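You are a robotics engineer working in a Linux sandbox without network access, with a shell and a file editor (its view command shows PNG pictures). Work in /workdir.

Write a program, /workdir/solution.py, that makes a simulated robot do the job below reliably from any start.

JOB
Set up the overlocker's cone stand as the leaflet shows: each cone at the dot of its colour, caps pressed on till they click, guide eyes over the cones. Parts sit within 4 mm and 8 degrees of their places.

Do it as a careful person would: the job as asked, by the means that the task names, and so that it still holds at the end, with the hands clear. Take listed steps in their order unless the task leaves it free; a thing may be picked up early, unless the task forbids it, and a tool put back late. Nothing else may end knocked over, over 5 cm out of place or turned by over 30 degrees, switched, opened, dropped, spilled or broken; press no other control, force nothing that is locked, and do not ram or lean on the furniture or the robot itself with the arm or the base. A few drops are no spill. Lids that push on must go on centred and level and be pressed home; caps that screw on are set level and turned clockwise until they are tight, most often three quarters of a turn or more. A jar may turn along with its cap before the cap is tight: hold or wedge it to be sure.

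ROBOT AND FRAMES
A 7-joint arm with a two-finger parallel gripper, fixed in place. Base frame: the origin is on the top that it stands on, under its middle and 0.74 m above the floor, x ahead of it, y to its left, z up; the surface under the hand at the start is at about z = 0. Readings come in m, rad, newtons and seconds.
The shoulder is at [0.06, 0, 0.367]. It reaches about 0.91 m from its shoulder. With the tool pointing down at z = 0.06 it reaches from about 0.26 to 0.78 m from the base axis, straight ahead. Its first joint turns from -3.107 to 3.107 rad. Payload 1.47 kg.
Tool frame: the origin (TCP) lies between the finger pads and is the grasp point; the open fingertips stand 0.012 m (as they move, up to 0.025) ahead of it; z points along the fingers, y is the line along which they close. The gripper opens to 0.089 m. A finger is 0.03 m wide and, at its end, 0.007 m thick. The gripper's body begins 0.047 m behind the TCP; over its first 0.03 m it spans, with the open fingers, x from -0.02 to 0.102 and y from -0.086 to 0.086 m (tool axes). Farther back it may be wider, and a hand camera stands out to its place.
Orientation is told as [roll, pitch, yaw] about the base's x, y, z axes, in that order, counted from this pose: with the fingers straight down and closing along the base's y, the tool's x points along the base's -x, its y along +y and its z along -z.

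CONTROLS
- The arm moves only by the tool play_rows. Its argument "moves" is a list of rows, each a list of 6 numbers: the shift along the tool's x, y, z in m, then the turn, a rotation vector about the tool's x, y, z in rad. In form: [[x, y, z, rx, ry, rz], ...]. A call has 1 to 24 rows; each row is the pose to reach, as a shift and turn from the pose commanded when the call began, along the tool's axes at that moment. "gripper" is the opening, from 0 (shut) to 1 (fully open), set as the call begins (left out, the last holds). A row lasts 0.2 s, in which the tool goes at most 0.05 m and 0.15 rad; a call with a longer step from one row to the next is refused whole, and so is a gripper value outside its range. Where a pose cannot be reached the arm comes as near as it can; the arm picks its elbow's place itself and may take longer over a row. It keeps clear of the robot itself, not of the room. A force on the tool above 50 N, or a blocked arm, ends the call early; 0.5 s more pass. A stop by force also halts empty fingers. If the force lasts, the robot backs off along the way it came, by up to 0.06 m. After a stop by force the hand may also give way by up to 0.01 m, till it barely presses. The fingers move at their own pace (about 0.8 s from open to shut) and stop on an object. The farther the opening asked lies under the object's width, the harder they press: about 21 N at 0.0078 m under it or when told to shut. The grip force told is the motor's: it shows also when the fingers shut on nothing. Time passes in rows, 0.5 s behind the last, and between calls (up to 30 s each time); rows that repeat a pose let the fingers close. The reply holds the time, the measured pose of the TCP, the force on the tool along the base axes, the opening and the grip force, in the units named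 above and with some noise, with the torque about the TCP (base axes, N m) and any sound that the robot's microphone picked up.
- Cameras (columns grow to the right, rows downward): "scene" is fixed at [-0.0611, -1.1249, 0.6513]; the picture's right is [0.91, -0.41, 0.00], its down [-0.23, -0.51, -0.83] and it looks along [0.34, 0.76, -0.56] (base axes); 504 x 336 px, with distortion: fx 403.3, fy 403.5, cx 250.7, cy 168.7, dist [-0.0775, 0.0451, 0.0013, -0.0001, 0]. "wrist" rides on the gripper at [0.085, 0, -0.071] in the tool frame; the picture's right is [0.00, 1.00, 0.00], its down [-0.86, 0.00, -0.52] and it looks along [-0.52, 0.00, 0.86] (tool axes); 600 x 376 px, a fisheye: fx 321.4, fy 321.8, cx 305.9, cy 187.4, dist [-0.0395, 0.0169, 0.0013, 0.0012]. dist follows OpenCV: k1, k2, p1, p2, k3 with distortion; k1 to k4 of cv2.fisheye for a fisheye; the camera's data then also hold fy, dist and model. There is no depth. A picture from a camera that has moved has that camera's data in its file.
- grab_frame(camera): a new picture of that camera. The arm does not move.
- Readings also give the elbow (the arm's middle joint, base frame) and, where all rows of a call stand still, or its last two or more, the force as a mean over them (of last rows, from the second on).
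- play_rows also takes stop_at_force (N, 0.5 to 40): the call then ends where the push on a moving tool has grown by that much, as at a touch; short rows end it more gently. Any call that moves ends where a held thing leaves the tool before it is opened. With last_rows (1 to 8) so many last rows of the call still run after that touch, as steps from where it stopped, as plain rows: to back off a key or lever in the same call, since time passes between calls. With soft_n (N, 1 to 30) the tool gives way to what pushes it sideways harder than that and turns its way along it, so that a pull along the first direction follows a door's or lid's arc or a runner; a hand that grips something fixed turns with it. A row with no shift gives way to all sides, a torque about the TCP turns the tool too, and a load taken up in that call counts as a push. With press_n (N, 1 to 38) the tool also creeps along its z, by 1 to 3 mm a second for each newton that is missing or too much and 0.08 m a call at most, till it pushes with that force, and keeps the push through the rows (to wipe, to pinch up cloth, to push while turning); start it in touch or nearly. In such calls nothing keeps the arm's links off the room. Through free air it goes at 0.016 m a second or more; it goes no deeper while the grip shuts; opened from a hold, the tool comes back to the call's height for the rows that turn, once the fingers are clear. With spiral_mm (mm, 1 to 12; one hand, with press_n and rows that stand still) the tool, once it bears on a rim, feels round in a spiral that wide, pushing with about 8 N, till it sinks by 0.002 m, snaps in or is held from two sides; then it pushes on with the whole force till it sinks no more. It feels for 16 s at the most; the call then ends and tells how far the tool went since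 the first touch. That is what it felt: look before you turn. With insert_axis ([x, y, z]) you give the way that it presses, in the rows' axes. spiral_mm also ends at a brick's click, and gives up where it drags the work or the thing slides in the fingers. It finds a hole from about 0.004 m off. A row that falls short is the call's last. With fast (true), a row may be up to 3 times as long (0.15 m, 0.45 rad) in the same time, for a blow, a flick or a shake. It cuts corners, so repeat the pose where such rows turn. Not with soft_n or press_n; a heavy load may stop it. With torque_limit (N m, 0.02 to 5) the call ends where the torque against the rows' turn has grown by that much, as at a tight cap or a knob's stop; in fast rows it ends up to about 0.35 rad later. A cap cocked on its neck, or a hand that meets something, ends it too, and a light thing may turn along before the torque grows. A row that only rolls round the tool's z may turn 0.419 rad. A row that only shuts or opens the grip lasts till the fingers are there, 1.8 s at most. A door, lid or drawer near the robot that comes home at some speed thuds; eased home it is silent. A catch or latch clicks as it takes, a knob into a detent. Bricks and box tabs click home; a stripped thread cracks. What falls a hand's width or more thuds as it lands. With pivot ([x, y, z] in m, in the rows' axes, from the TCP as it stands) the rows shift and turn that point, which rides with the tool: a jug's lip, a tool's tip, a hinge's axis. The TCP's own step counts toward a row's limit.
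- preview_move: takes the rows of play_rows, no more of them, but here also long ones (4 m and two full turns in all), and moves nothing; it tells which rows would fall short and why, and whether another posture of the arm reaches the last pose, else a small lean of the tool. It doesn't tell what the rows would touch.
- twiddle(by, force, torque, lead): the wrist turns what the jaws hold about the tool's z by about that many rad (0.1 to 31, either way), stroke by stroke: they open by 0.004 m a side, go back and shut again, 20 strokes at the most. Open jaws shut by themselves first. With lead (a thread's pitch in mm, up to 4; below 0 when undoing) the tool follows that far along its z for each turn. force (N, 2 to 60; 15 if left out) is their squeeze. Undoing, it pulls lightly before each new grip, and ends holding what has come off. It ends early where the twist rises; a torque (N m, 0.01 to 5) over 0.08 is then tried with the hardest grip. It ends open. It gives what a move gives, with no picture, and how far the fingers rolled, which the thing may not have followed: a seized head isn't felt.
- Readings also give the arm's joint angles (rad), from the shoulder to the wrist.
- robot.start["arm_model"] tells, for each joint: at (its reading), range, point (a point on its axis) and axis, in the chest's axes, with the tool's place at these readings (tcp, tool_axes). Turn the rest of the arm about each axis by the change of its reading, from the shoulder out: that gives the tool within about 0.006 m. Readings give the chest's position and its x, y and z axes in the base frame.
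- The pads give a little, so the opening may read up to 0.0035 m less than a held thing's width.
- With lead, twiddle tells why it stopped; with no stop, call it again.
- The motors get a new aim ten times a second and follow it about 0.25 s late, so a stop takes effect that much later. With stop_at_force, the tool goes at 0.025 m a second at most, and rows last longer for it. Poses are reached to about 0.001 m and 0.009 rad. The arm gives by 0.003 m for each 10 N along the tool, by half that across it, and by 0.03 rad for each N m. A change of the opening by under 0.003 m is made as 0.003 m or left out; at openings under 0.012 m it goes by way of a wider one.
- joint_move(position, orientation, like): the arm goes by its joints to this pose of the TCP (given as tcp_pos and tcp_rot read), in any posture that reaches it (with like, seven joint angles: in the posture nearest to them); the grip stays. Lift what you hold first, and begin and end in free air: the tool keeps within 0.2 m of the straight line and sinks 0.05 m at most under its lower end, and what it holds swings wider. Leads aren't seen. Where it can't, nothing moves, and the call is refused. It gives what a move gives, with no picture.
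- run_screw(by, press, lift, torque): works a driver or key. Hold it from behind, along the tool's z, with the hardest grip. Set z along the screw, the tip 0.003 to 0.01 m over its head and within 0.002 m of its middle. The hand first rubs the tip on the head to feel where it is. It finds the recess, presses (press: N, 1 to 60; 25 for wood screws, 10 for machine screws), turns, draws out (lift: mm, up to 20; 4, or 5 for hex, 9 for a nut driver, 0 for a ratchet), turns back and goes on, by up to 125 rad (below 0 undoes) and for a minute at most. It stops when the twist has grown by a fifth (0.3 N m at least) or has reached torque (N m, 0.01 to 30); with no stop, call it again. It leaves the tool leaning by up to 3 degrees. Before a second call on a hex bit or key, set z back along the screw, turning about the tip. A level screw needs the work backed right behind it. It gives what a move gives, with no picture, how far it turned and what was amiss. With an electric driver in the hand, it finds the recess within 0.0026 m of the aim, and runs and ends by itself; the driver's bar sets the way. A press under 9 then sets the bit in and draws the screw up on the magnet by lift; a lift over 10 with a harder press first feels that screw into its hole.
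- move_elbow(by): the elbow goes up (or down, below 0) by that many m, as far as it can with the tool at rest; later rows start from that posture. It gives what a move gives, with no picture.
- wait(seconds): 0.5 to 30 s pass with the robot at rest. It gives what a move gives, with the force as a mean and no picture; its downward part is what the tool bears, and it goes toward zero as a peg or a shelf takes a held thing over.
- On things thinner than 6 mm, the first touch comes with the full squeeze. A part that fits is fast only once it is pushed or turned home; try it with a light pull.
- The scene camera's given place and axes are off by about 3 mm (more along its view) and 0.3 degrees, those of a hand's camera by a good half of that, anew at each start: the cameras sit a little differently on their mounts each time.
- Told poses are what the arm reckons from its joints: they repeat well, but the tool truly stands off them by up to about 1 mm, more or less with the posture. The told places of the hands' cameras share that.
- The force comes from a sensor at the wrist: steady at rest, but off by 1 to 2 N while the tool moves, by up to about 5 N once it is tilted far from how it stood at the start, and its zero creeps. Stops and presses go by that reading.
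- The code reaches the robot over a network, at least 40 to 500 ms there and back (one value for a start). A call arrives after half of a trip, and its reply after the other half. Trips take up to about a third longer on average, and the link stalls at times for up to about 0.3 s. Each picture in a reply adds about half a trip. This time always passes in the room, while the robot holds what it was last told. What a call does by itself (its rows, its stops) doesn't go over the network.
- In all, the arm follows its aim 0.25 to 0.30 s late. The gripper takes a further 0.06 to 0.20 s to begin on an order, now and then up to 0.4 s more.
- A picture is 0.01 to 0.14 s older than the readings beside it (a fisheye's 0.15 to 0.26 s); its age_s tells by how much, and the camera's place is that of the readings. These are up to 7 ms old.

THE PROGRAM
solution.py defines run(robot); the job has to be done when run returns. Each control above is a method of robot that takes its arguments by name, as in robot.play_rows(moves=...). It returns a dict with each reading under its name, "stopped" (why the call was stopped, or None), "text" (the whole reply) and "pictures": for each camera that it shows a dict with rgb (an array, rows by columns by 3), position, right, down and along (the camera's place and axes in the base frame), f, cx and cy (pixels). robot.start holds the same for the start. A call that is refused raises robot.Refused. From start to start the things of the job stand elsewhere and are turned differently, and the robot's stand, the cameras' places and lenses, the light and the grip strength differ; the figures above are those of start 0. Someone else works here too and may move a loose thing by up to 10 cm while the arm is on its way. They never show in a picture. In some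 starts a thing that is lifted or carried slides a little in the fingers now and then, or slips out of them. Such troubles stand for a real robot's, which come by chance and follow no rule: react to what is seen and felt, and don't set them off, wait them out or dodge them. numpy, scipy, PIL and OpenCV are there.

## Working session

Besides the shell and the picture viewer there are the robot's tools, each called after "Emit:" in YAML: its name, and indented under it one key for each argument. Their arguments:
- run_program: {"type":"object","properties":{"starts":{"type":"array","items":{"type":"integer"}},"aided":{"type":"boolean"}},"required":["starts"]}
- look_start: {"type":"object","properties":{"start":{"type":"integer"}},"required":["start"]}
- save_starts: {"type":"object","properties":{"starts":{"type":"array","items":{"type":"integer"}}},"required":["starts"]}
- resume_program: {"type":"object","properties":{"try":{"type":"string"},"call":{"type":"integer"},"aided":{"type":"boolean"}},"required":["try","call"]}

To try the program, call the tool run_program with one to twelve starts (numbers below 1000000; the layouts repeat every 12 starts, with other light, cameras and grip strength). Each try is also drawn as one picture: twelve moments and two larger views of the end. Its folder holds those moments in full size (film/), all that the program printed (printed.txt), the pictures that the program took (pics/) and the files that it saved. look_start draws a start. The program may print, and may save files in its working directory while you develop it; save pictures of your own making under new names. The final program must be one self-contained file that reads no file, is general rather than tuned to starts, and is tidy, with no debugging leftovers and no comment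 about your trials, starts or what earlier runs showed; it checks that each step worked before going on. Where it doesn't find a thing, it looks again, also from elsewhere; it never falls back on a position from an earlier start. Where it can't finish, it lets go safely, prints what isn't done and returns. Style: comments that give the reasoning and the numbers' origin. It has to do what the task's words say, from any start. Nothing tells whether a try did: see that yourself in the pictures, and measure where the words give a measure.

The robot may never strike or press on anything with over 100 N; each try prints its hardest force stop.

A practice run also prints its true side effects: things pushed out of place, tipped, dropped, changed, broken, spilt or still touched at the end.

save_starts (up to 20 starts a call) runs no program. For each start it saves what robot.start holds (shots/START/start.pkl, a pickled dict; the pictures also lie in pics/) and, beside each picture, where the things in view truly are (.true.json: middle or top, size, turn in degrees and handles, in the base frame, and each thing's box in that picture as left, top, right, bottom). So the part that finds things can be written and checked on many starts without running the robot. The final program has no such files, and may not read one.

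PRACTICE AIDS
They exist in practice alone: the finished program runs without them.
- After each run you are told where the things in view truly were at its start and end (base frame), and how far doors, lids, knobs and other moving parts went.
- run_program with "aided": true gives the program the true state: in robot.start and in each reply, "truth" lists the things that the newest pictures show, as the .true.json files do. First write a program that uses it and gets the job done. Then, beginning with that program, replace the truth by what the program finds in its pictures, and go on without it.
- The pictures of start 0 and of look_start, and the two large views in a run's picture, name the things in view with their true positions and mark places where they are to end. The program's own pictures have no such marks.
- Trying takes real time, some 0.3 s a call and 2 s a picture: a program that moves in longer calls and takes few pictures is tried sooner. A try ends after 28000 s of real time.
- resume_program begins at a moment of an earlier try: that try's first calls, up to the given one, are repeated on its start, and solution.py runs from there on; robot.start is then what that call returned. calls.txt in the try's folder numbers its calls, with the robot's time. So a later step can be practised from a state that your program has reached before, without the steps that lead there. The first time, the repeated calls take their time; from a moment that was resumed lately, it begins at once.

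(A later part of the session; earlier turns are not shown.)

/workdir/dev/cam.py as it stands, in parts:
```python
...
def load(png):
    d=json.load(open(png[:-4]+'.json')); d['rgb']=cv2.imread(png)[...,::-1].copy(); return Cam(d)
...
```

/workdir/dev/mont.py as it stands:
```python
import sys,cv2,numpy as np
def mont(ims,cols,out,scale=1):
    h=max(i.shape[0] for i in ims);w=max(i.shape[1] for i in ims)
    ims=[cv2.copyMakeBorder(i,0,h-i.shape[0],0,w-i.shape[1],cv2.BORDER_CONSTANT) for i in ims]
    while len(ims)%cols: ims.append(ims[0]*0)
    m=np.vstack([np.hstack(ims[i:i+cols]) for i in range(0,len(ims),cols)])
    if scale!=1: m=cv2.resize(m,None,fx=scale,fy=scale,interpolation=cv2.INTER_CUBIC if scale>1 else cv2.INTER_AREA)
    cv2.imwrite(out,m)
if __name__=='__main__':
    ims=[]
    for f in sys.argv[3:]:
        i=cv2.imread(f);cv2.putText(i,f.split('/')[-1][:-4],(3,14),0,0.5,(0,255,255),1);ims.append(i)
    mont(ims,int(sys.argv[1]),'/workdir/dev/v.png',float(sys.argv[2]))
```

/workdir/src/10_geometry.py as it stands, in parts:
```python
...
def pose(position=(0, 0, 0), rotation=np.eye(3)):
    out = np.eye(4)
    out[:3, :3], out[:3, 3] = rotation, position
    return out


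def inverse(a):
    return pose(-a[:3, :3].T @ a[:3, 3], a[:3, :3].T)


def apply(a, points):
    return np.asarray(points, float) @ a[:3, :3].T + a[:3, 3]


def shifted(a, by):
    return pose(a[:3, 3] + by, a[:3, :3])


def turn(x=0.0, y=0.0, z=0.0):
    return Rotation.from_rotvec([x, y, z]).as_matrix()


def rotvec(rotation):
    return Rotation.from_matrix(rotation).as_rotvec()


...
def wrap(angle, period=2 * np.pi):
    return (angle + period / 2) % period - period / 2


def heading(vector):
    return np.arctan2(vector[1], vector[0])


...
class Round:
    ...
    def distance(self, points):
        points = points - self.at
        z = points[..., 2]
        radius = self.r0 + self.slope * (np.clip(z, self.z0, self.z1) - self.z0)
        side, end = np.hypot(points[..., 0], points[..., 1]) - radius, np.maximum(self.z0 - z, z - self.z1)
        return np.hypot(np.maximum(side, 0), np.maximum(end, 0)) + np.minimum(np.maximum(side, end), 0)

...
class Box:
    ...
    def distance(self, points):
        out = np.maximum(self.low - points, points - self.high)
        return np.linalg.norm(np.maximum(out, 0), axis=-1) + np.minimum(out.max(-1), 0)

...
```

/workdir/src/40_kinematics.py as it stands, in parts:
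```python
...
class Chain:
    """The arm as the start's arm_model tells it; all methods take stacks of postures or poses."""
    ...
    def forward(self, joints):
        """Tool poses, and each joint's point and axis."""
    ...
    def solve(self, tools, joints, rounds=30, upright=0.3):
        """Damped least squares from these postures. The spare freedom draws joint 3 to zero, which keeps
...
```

```bash
cd /workdir/src; cat >> 40_kinematics.py <<'EOF'

    def plain(self, tools):
        """The elbow-up postures for these tool poses, from a first guess that bends the arm as two links."""
        azimuth, radius, z, side = np.array([polar(tool) for tool in tools]).T[:4]
        back = np.c_[radius, z] - HAND_LENGTH * np.c_[(tools[:, :2, 2] * np.c_[np.cos(azimuth), np.sin(azimuth)]).sum(1),
                                                      tools[:, 2, 2]]
        # Shoulder at 0.367; links of 0.298 and 0.351, bent against their joints' zeros by 0.177 and 0.4 rad.
        out, rise = back[:, 0] - 0.076, back[:, 1] - 0.367
        span = np.clip(np.hypot(out, rise), 0.15, 0.64)
        shoulder = np.arctan2(out, rise) - np.arccos((0.298 ** 2 + span ** 2 - 0.351 ** 2) / (2 * 0.298 * span)) - 0.177
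        elbow = np.arccos((span ** 2 - 0.298 ** 2 - 0.351 ** 2) / (2 * 0.298 * 0.351)) + 0.4
        guess = np.c_[azimuth, shoulder, 0 * z, elbow, 0 * z, np.pi - shoulder - elbow, -side]
        return self.solve(tools, np.clip(guess, *self.limits.T))

    def follow(self, tools, joints):
        """The postures along a path as the robot picks them: by the least joint motion from row to row."""
        found, reached = [], []
        for tool in tools:
            joints, there = self.solve(tool[None], np.reshape(joints, (1, 7)), rounds=4, upright=0)
            found.append(joints[0])
            reached.append(there[0])
        return np.array(found), np.array(reached)

    def slack(self, joints):
        """Distance from the nearest joint limit in rad; the elbow is straight at 0.4, which counts as one."""
        return np.minimum(np.minimum(joints - self.limits[:, 0], self.limits[:, 1] - joints).min(1), joints[:, 3] - 0.45)

    def links(self, joints):
        """Middles of balls of 0.055 m that enclose the forearm and the wrist."""
        points = self.forward(joints)[1]
        share = np.linspace(0, 1, 7)[:, None]
        forearm = points[:, None, 3] * (1 - share) + points[:, None, 4] * share
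        return np.concatenate([forearm, (points[:, None, 4] + points[:, None, 6]) / 2], 1)


HAND_LENGTH = 0.247
DOWN = np.diag([-1.0, 1.0, -1.0])


def hand_turn(side, tilt=0.0, roll=0.0):
    """Tool axes with the camera towards the heading `side`; a tilt above 0 leans the hand that way too."""
    return turn(z=side + np.pi) @ DOWN @ turn(y=-tilt) @ turn(x=roll)


def polar(tool):
    """Azimuth and radius about the arm's first axis, height, the camera's side from outward, tilt and roll."""
    out = tool[:3, 3] - AXIS
    yaw, pitch, roll = Rotation.from_matrix(DOWN @ tool[:3, :3]).as_euler("ZYX")
    return np.array([heading(out), np.hypot(out[0], out[1]), out[2], wrap(np.pi - yaw - heading(out)), -pitch, roll])


def from_polar(azimuth, radius, z, side, tilt=0.0, roll=0.0):
    return pose(AXIS + [radius * np.cos(azimuth), radius * np.sin(azimuth), z], hand_turn(azimuth + side, tilt, roll))


def straight(a, b, step=0.04):
    """Poses from a (left out) to b, at steps that a row may take."""
    length, angle = gap(a, b)
    count = max(1, int(np.ceil(max(length / step, angle / (3 * step)))))
    spin = rotvec(a[:3, :3].T @ b[:3, :3])
    return [pose(a[:3, 3] + share * (b[:3, 3] - a[:3, 3]), a[:3, :3] @ turn(*share * spin))
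            for share in np.arange(1, count + 1) / count]


def curved(corners, step=0.04):
    """Poses along legs that are straight in polar terms. They pass round the arm's column, and the camera
    never swings through the inward side, where the last joint has its stop."""
    poses = []
    for a, b in zip(corners, corners[1:]):
        d = b - a
        length = np.linalg.norm([d[0] * max(a[1], b[1]), d[1], d[2]])
        angle = np.linalg.norm([d[0] + d[3], d[4], d[5]])
        count = int(np.ceil(max(length / step, angle / (3 * step)) - 1e-6))
        poses += [from_polar(*(a + d * (i + 1) / count)) for i in range(count)]
    return poses


def clearance(points, obstacles, enough=0.05):
    """For each stack of points (n, m, 3) its least distance to the (shape, pose) obstacles, up to `enough`."""
    least = np.full(points.shape[:2], enough)
    for shape, where in obstacles:
        corners = apply(where, shape.skin)
        near = np.all((points > corners.min(0) - enough) & (points < corners.max(0) + enough), -1)
        if near.any():
            least[near] = np.minimum(least[near], shape.distance(apply(inverse(where), points[near])))
    return least.min(1)


def carried(tools, points):
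    """The points of the tool frame at each of the tool poses."""
    tools = np.asarray(tools)
    return points @ tools[:, :3, :3].transpose(0, 2, 1) + tools[:, None, :3, 3]


EOF
cat > 50_arm.py <<'EOF'
# ---------------------------------------------------------------- moving the arm

class Setback(Exception):
    """A step did not work out; the job goes on with another look and another try."""


class Arm:
    """The robot's calls, with the last readings and the pose last commanded, from which rows count."""

    def __init__(self, robot):
        self.robot, self.chain = robot, Chain(robot.start)
        self.aim = None
        self._read(robot.start, None)

    def _read(self, reply, aim):
        self.reply, self.joints, self.width = reply, np.array(reply["joint angles"]), reply["width"]
        self.force = np.array(reply.get("mean force", reply["contact_force"]))
        self.tool = pose(reply["tcp_pos"], Rotation.from_euler("xyz", reply["tcp_rot"]).as_matrix() @ DOWN)
        # The joints move in steps of 0.1 degrees, which leaves up to 1 mm and 0.009 rad. A wider gap means
        # that the robot has given up the aim or that the reckoning has drifted.
        if aim is None or reply["stopped"] or np.any(np.array(gap(aim, self.tool)) > (0.0013, 0.009)):
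            aim = self.tool
        self.aim = aim

    def rows(self, poses):
        local = inverse(self.aim) @ np.asarray(poses)
        return np.c_[local[:, :3, 3], rotvec(local[:, :3, :3])].tolist()

    def play(self, poses, rest=1, **options):
        """Goes through the poses and stays for `rest` more rows. False if the robot stopped on the way."""
        poses = list(poses) + [poses[-1]] * rest
        while poses:
            # 18 rows of 0.12 rad stay well under half a turn, where rotation vectors would flip.
            some, poses = poses[:18], poses[18:]
            self._read(self.robot.play_rows(moves=self.rows(some), **options), some[-1])
            if self.reply["stopped"]:
                return False
        return True

    def go(self, goal, step=0.04, **options):
        return self.play(straight(self.aim, goal, step), **options)

    def feel(self, goal, force=4.0):
        """Creeps to the goal, and stops at a touch. True if nothing was in the way."""
        return self.go(goal, 0.004, rest=0, stop_at_force=force)

    def grip(self, opening):
        self.play([self.aim], gripper=float(np.clip(opening / FULL_OPENING, 0, 1)))

    def allows(self, poses):
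        """The robot's own word on reach and on meeting itself."""
        poses = np.asarray(poses)
        some = poses[np.unique(np.linspace(0, len(poses) - 1, 24).round().astype(int))]
        return "would fall short" not in self.robot.preview_move(moves=self.rows(some))

    def raise_elbow(self):
        """Rows let the elbow drift to the side; with the tool at rest it goes back up."""
        if abs(wrap(self.joints[2])) > 0.25:
            self._read(self.robot.move_elbow(by=0.3), self.aim)

    def swing_to(self, goal):
        """Goes by the joints to the elbow-up posture of a pose high above the table."""
        angles = Rotation.from_matrix(goal[:3, :3] @ DOWN).as_euler("xyz")
        like = self.chain.plain(goal[None])[0][0]
        self._read(self.robot.joint_move(position=goal[:3, 3].tolist(), orientation=angles.tolist(),
                                         like=like.tolist()), goal)

    def picture(self, camera):
        return self.robot.grab_frame(camera=camera)["pictures"][camera]


EOF
cd ..; cat > dev/tail_log.py <<'EOF'

# ---- dev logging
import pickle, time
_f=open('log.txt','w')
def note(*a): _f.write(' '.join(str(x) for x in a)+'\n'); _f.flush()
np.set_printoptions(precision=4,suppress=True,linewidth=220)
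_STD=('t','tcp_pos','tcp_rot','contact_force','width','grip_force','joint angles','stopped','text','pictures','truth','moment','elbow','chest position','chest axes','arm_model',"joints allow a turn about the tool's z of",'taken','mean force')
class Spy:
    def __init__(s,r): s._r=r; s.start=r.start; s.Refused=r.Refused; s.n=0; s.truth=r.start.get('truth')
    def __getattr__(s,k):
        def f(**kw):
            try: o=getattr(s._r,k)(**kw)
            except Exception as e: note('  !',k,'refused',e); raise
            s.n+=1
            if o.get('truth'): s.truth=o['truth']
            opt={a:(round(b,3) if isinstance(b,float) else b) for a,b in kw.items() if a not in('moves','position','orientation','like')}
            ex={a:b for a,b in o.items() if a not in _STD}
            if 'tcp_pos' in o: note(' ',s.n,k,len(kw.get('moves',[])),opt or '',o['t'],o['tcp_pos'],o['tcp_rot'],'F',o.get('mean force',o['contact_force']),'w',o['width'],o['grip_force'],'q',np.round(o['joint angles'],2),o['stopped'] or '',ex or '')
            else: note(' ',s.n,k,opt or '',ex or '')
            return o
        return f
EOF
cat > dev/exp_survey.py <<'EOF'
def overhead(x,y,z=0.42):
    d=np.array([x,y,0])-AXIS; az=heading(d); r=np.clip(np.hypot(d[0],d[1]),0.33,0.72)
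    R=hand_turn(az,-0.54 if r>0.42 else -0.35)
    return pose(AXIS+[r*np.cos(az),r*np.sin(az),z]-R@CAMERA_AT,R)
def run(robot):
    robot=Spy(robot); a=Arm(robot)
    T=robot.start['truth']
    if isinstance(T,dict): T=T.get('things',T)
    P=lambda n:np.array([t['centre'] for t in T if t['name']==n])
    pads=P('felt pad');c=pads.mean(0);u=np.linalg.svd(pads-c)[2][0]
    g=from_polar(polar(a.tool)[0],0.45,0.34,0,-0.54)
    a.go(shifted(a.aim,UP*(0.36-a.aim[2,3])))
    a.swing_to(g); a.play([a.aim]); a.picture('wrist')
    ks=sorted([-.33,-.11,.11,.33],key=lambda k:heading(c+k*u-AXIS))
    for k in ks:
        g=overhead(*(c+k*u)[:2]); path=curved([polar(a.aim),polar(g)])
        q,ok=a.chain.follow(path,a.joints); note('pred',q[-1],ok.all(),a.chain.slack(q).min(),a.allows(path))
        a.play(path,rest=2); a.picture('wrist')
    a.picture('scene')
    a.play(curved([polar(a.aim),np.array([polar(a.aim)[0]-.4,.45,.33,1.8,0,0])]))
    a._read(robot.move_elbow(by=0.3),a.aim)
EOF
cat src/*.py dev/tail_log.py dev/exp_survey.py > solution.py; cd dev; python3 -c "
from lib import *
ch=Chain(pickle.load(open('../shots/0/start.pkl','rb')))
p=np.array([.3,.5,.1,-2,.4,.1]);print(polar(from_polar(*p)))
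T=np.array([from_polar(0,r,z,s,t) for r,z,s,t in [(.45,.34,0,-.54),(.3,.32,0,-.35),(.72,.32,0,-.54),(.1,.035,0,.5),(.8,.06,0,-.6),(.25,.03,1.5,0),(.2,.03,1.5,.5),(.5,.15,2.5,.5)]])
print(*ch.plain(T))
"
```

```text
[ 0.3  0.5  0.1 -2.   0.4  0.1]
[[ 0.0006 -0.3858  0.      2.6069 -0.0007  0.3805  0.0009]
 [ 0.001  -0.9235  0.0001  2.8881 -0.0003  0.827   0.0008]
 [ 0.0005  0.5231  0.      1.565  -0.0003  0.5135  0.0004]
 [ 0.0013  0.2497  0.0003  3.0339  0.0016  0.358  -0.0004]
 [ 0.0005  1.2828 -0.0001  1.0458 -0.0004  0.213   0.0006]
 [ 0.0013  0.3333  0.0001  2.9497  0.0004 -0.1414 -1.4994]
 [ 1.5596  0.6449 -0.7004  2.9159  0.7211  0.1755 -1.3586]
 [ 0.0227  0.2909 -0.015   2.329  -1.2131  0.3105 -1.3551]] [ True  True  True  True  True  True  True  True]
```

```bash
cd /workdir && ls -la . src dev runs && cat src/10_geometry.py src/20_shapes.py
```

```text
.:
total 68
drwxr-xr-x  8 agent agent  4096 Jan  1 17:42 .
drwxr-xr-x 22 root  root   4096 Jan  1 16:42 ..
drwxr-xr-x  2 agent agent  4096 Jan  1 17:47 dev
drwxr-xr-x  2 agent agent  4096 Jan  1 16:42 pics
drwxr-xr-x  7 agent agent  4096 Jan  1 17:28 runs
drwxr-xr-x 14 agent agent  4096 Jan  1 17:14 shots
-rw-r--r--  1 agent agent 35555 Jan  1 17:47 solution.py
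drwxr-xr-x  2 agent agent  4096 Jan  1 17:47 src
drwxr-xr-x  3 agent agent  4096 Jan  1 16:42 start0

dev:
total 12672
drwxr-xr-x 2 agent agent    4096 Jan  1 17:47 .
drwxr-xr-x 8 agent agent    4096 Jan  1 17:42 ..
-rw-r--r-- 1 agent agent    2083 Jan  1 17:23 base.py
-rw-r--r-- 1 agent agent    8637 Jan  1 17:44 calib.pkl
-rw-r--r-- 1 agent agent    6058 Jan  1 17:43 calib.py
-rw-r--r-- 1 agent agent    2171 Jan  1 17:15 cam.py
-rw-r--r-- 1 agent agent     708 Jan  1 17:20 crop.py
-rw-r--r-- 1 agent agent    1101 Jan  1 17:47 exp_survey.py
-rw-r--r-- 1 agent agent     723 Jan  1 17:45 iktest.py
-rw-r--r-- 1 agent agent     571 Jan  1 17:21 kin.py
-rw-r--r-- 1 agent agent    1605 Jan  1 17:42 lib.py
-rw-r--r-- 1 agent agent     718 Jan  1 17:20 mont.py
-rw-r--r-- 1 agent agent 1318311 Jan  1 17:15 scene0.png
-rw-r--r-- 1 agent agent 3097197 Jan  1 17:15 scene_all.png
-rw-r--r-- 1 agent agent    1315 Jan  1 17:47 tail_log.py
-rw-r--r-- 1 agent agent 1865525 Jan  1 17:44 v.png
-rw-r--r-- 1 agent agent 1203519 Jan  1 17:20 v2.png
-rw-r--r-- 1 agent agent 1549304 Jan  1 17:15 wrist0.png
-rw-r--r-- 1 agent agent 3864781 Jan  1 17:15 wrist_all.png

runs:
total 28
drwxr-xr-x 7 agent agent 4096 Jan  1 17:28 .
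drwxr-xr-x 8 agent agent 4096 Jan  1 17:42 ..
drwxr-xr-x 4 agent agent 4096 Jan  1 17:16 002_start0
drwxr-xr-x 4 agent agent 4096 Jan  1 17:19 003_start0
drwxr-xr-x 4 agent agent 4096 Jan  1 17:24 004_start0
drwxr-xr-x 4 agent agent 4096 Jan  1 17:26 005_start0
drwxr-xr-x 4 agent agent 4096 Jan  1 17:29 006_start0

src:
total 52
drwxr-xr-x 2 agent agent 4096 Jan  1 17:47 .
drwxr-xr-x 8 agent agent 4096 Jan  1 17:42 ..
-rw-r--r-- 1 agent agent 8334 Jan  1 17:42 10_geometry.py
-rw-r--r-- 1 agent agent 4392 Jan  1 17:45 20_shapes.py
-rw-r--r-- 1 agent agent 9753 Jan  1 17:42 30_camera.py
-rw-r--r-- 1 agent agent 7352 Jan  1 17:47 40_kinematics.py
-rw-r--r-- 1 agent agent 3308 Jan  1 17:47 50_arm.py
import itertools

import cv2
import numpy as np
from scipy import ndimage
from scipy.spatial.transform import Rotation

UP = np.array([0.0, 0.0, 1.0])


# ---------------------------------------------------------------- poses (4 x 4 matrices)

def pose(position=(0, 0, 0), rotation=np.eye(3)):
    out = np.eye(4)
    out[:3, :3], out[:3, 3] = rotation, position
    return out


def inverse(a):
    return pose(-a[:3, :3].T @ a[:3, 3], a[:3, :3].T)


def apply(a, points):
    return np.asarray(points, float) @ a[:3, :3].T + a[:3, 3]


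def shifted(a, by):
    return pose(a[:3, 3] + by, a[:3, :3])


def turn(x=0.0, y=0.0, z=0.0):
    return Rotation.from_rotvec([x, y, z]).as_matrix()


def rotvec(rotation):
    return Rotation.from_matrix(rotation).as_rotvec()


def gap(a, b):
    """Distance and angle between two poses."""
    return np.linalg.norm(a[:3, 3] - b[:3, 3]), np.linalg.norm(rotvec(a[:3, :3].T @ b[:3, :3]))


def wrap(angle, period=2 * np.pi):
    return (angle + period / 2) % period - period / 2


def heading(vector):
    return np.arctan2(vector[1], vector[0])


def unit(vector):
    return vector / (np.linalg.norm(vector, axis=-1, keepdims=True) + 1e-12)


def lean_of(a):
    """Angle between the z axis of a pose and the vertical."""
    return np.arccos(np.clip(a[2, 2], -1, 1))


# ---------------------------------------------------------------- solids

def circle(centre, radius, spacing):
    """Points and tangents along a level circle."""
    count = int(np.clip(2 * np.pi * radius / spacing, 10, 72))
    angle = (np.arange(count) + 0.5) * 2 * np.pi / count
    out = np.c_[np.cos(angle), np.sin(angle), 0 * angle]
    return np.asarray(centre) + radius * out, np.cross(UP, out)


def line(a, b, spacing):
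    """Points and tangents along a straight edge, short of its ends, where edges blur together."""
    a, b = np.asarray(a, float), np.asarray(b, float)
    count = int(np.clip(np.linalg.norm(b - a) / spacing, 2, 50))
    share = (np.arange(count) + 1.0) / (count + 1)
    return a + share[:, None] * (b - a), np.tile(unit(b - a), (count, 1))


class Round:
    """A cylinder or cut cone along z. `rims` says which of its two rims show as clean edges."""

    def __init__(self, z0, z1, r0, r1=None, at=(0.0, 0.0), rims=(True, True)):
        self.z0, self.z1, self.r0, self.r1 = z0, z1, r0, r0 if r1 is None else r1
        self.at, self.rims = np.array([at[0], at[1], 0.0]), rims
        self.slope = (self.r1 - self.r0) / (z1 - z0)

    def edges(self, eye, spacing):
        ends = ((self.z0, self.r0), (self.z1, self.r1))
        found = [circle(self.at + z * UP, r, spacing) for (z, r), shows in zip(ends, self.rims) if shows]
        eye = eye - self.at
        cosine = (self.r0 + self.slope * (eye[2] - self.z0)) / (np.hypot(eye[0], eye[1]) + 1e-9)
        if abs(cosine) < 1 and self.z1 - self.z0 > 2 * spacing:
            for angle in heading(eye) + np.array([-1, 1]) * np.arccos(cosine):
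                out = np.array([np.cos(angle), np.sin(angle), 0])
                found.append(line(*(self.at + z * UP + r * out for z, r in ends), spacing))
        return found

    def blocks(self, start, way, grow):
        """Which of the segments start + t * way, 0 < t < 1, pass through the solid."""
        start = start - self.at
        rise = np.where(np.abs(way[:, 2]) < 1e-9, 1e-9, way[:, 2])
        ends = (np.array([[self.z0 - grow], [self.z1 + grow]]) - start[:, 2]) / rise
        first, last = np.maximum(ends.min(0), 0), np.minimum(ends.max(0), 1)
        radius, widening = self.r0 + grow + self.slope * (start[:, 2] - self.z0), self.slope * way[:, 2]
        a = (way[:, :2] ** 2).sum(1) - widening ** 2
        b = (start[:, :2] * way[:, :2]).sum(1) - radius * widening
        c = (start[:, :2] ** 2).sum(1) - radius ** 2
        t = np.array([first, last, np.clip(-b / np.where(np.abs(a) < 1e-12, 1e-12, a), first, last)])
        return (first < last) & ((a * t * t + 2 * b * t + c).min(0) < 0)

    def distance(self, points):
        points = points - self.at
        z = points[..., 2]
        radius = self.r0 + self.slope * (np.clip(z, self.z0, self.z1) - self.z0)
        side, end = np.hypot(points[..., 0], points[..., 1]) - radius, np.maximum(self.z0 - z, z - self.z1)
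        return np.hypot(np.maximum(side, 0), np.maximum(end, 0)) + np.minimum(np.maximum(side, end), 0)

    def skin(self, spacing):
        count = max(2, int((self.z1 - self.z0) / spacing) + 1)
        rings = zip(np.linspace(self.z0, self.z1, count), np.linspace(self.r0, self.r1, count))
        return np.vstack([circle(self.at + z * UP, r, spacing)[0] for z, r in rings])


class Box:
    """A box between two corners. `foot` says whether its four lower edges show cleanly."""

    def __init__(self, low, high, foot=True):
        self.low, self.high, self.foot = np.minimum(low, high), np.maximum(low, high), foot

    def edges(self, eye, spacing):
        found = []
        for axis, a, b in itertools.product(range(3), (self.low, self.high), (self.low, self.high)):
            ends = np.array([self.low, self.high])
            ends[:, (axis + 1) % 3], ends[:, (axis + 2) % 3] = a[(axis + 1) % 3], b[(axis + 2) % 3]
            if self.foot or ends[1, 2] > self.low[2]:
                found.append(line(*ends, spacing))
        return found

    def blocks(self, start, way, grow):
        way = np.where(np.abs(way) < 1e-9, 1e-9, way)
        ends = np.array([(self.low - grow - start) / way, (self.high + grow - start) / way])
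        return np.maximum(ends.min(0).max(1), 0) < np.minimum(ends.max(0).min(1), 1)

    def distance(self, points):
        out = np.maximum(self.low - points, points - self.high)
        return np.linalg.norm(np.maximum(out, 0), axis=-1) + np.minimum(out.max(-1), 0)

    def skin(self, spacing):
        axes = [np.linspace(a, b, max(2, int(np.ceil((b - a) / spacing)) + 1)) for a, b in zip(self.low, self.high)]
        points = np.stack(np.meshgrid(*axes), -1).reshape(-1, 3)
        return points[self.distance(points) > -1e-9]


class Shape:
    """Solids, and flat marks on them: (centre, radius or half side, is it round)."""

    def __init__(self, solids, marks=(), unseen=()):
        self.solids, self.marks, self.unseen = list(solids), list(marks), list(unseen)
        self.skin = np.vstack([solid.skin(0.008) for solid in self.solids + self.unseen])
        self.centre = (self.skin.min(0) + self.skin.max(0)) / 2
        self.radius = np.linalg.norm(self.skin - self.centre, axis=1).max()

    def edges(self, eye, spacing):
        """Points and tangents of the edges that the shape does not itself hide from the eye."""
        found = [edge for solid in self.solids for edge in solid.edges(eye, spacing)]
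        for centre, size, is_round in self.marks:
            if is_round:
                found.append(circle(centre, size, spacing / 2))
            else:
                corners = np.asarray(centre) + size * np.array([[1, 1, 0], [-1, 1, 0], [-1, -1, 0], [1, -1, 0]])
                found += [line(corners[i - 1], corners[i], spacing / 2) for i in range(4)]
        points, tangents = (np.vstack(column) for column in zip(*found))
        # The sight line starts 1 mm off the edge and the solids are shrunk a hair, so no edge hides itself.
        start = points + 0.001 * unit(eye - points)
        shown = ~np.any([solid.blocks(start, eye - start, -0.00005) for solid in self.solids], 0)
        return points[shown], tangents[shown]

    def blocks(self, start, way, grow):
        return np.any([solid.blocks(start, way, grow) for solid in self.solids + self.unseen], 0)

    def distance(self, points):
        return np.min([solid.distance(points) for solid in self.solids + self.unseen], 0)


def hidden(points, eye, blockers, grow):
    """Which points are hidden from the eye by any of the (shape, pose) pairs, grown by a margin."""
    out = np.zeros(len(points), bool)
    way = eye - points
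    for shape, where in blockers:
        to_centre = apply(where, shape.centre) - points
        along = np.clip((to_centre * way).sum(1) / (way * way).sum(1), 0, 1)
        near = np.linalg.norm(to_centre - along[:, None] * way, axis=1) < shape.radius + grow
        if near.any():
            out[near] |= shape.blocks(apply(inverse(where), points[near]), way[near] @ where[:3, :3], grow)
    return out


# ---------------------------------------------------------------- the kit
# Sizes come from fitting these shapes to close pictures of the parts (good to about 0.3 mm). Each part has
# its origin in the middle of its foot. The stand's origin is on the table under the middle of the pin row,
# with x along the row and y towards the mast's socket.

PIN_X = (-0.108, -0.036, 0.036, 0.108)
PLATE_TOP, PIN_SHOULDER, PIN_TOP = 0.0142, 0.0991, 0.1151
DOT_Y, DOT_RADIUS = -0.0365, 0.0072
SOCKET_Y, SOCKET_TOP = 0.042, 0.046
MAST_LENGTH, MAST_REST = 0.2, 0.006

STAND = Shape(
    [Box((-0.1497, -0.048, 0.003), (0.1497, 0.0573, 0.0129), foot=False),
     Box((-0.012, SOCKET_Y - 0.012, PLATE_TOP), (0.012, SOCKET_Y + 0.012, SOCKET_TOP))]
    + [solid for x in PIN_X for solid in (
        Round(PLATE_TOP, PIN_SHOULDER, 0.0037, at=(x, 0)),
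        Round(PIN_SHOULDER, PIN_TOP - 0.001, 0.00257, at=(x, 0), rims=(False, False)),
        Round(PIN_TOP - 0.001, PIN_TOP, 0.00257, 0.0016, at=(x, 0), rims=(False, True)))],
    [((0, SOCKET_Y, SOCKET_TOP), 0.0051, False)] + [((x, DOT_Y, PLATE_TOP), DOT_RADIUS, True) for x in PIN_X])

SHAPES = {
    "pad": Shape([Round(0, 0.0074, 0.0243)], [((0, 0, 0.0074), 0.0041, True)]),
    "holder": Shape([Round(0, 0.0238, 0.0162, 0.0109), Round(0.0238, 0.0378, 0.0077)],
                    [((0, 0, 0.0378), 0.0041, True)]),
    "cone": Shape([Round(0, 0.0036, 0.0251, rims=(False, True)), Round(0.0036, 0.0647, 0.0227, 0.0204),
                   Round(0.0647, 0.0756, 0.0085)], [((0, 0, 0.0756), 0.0044, True)]),
    "cap": Shape([Round(0, 0.0022, 0.0149, rims=(False, True)), Round(0.0022, 0.0194, 0.0076)]),
    "mast": Shape([Box((-0.0048, -0.0048, 0), (0.0048, 0.0048, MAST_LENGTH))]),
    # The wire eyes reach 42 mm towards -y, like the pins from the socket; they are too thin to fit.
    "bar": Shape([Box((-0.1216, -0.0099, 0), (0.1216, 0.0099, 0.0177), foot=False)],
                 unseen=[solid for x in PIN_X for solid in (
                     Box((x - 0.001, -0.037, 0.013), (x + 0.001, -0.0099, 0.015)),
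                     Round(0.013, 0.015, 0.0055, at=(x, -SOCKET_Y)))]),
    "block": Shape([Box((-0.03, -0.03, 0), (0.03, 0.03, 0.03), foot=False)]),
}
# The leaflet is an A3 card that leans back by 28 degrees; its origin is the middle of its lower edge.
LEAFLET, LEAFLET_LEAN = Shape([Box((-0.21, 0, 0), (0.21, 0.002, 0.297))]), 0.49

# ---------------------------------------------------------------- the robot's own shape

AXIS = np.array([0.06, 0.0, 0.0])
# The black board that the arm stands on, its pedestal, the arm's column and the pole behind it.
MOUNT = Shape([Box((-0.137, -0.130, 0.066), (0.135, 0.177, 0.108)), Round(0, 0.066, 0.118),
               Round(0.108, 0.122, 0.064, at=AXIS), Round(0.122, 0.42, 0.05, at=AXIS),
               Round(0.108, 1.2, 0.04, at=(-0.1, 0.14))])
FULL_OPENING = 0.0889
CAMERA_AT, CAMERA_LOOKS = np.array([0.085, 0, -0.071]), unit(np.array([-0.516, 0, 0.856]))


def fingertip(opening):
    """How far the fingertips stand ahead of the TCP: they swing on 55 mm links, upright at a 17.8 mm gap."""
    return np.sqrt(0.055 ** 2 - (opening / 2 - 0.0089) ** 2) - 0.03


def fingers(opening):
    """Both fingers with their links, in the tool frame."""
    half, tip = opening / 2, fingertip(opening)
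    spans = ((0.016, half, half + 0.007, tip - 0.039, tip),
             (0.012, half, half + 0.011, tip - 0.039, tip - 0.014),
             (0.016, half + 0.003, half + 0.020, tip - 0.055, tip - 0.037),
             (0.016, min(0.014, half), half + 0.012, -0.08, tip - 0.05),
             (0.009, half + 0.003, half + 0.034, tip - 0.068, tip - 0.047),
             (0.007, 0.03, half + 0.042, -0.098, tip - 0.062))
    return Shape([Box((-x, side * y0, z0), (x, side * y1, z1)) for x, y0, y1, z0, z1 in spans for side in (-1, 1)])


# Palm, housing, wrist, the box on the hand's back, and the camera with its strut (tool frame).
HAND = Shape([Box((-0.021, -0.04, -0.08), (0.021, 0.04, -0.047)), Box((-0.03, -0.048, -0.11), (0.03, 0.048, -0.075)),
              Box((-0.037, -0.048, -0.15), (0.037, 0.048, -0.1)), Round(-0.25, -0.15, 0.042),
              Box((-0.057, -0.02, -0.128), (-0.03, 0.02, -0.082)),
              Box((0.073, -0.013, -0.1), (0.106, 0.013, -0.064)),
              Box((0.03, -0.006, -0.14), (0.06, 0.006, -0.108)), Box((0.055, -0.006, -0.12), (0.085, 0.006, -0.088))])
```

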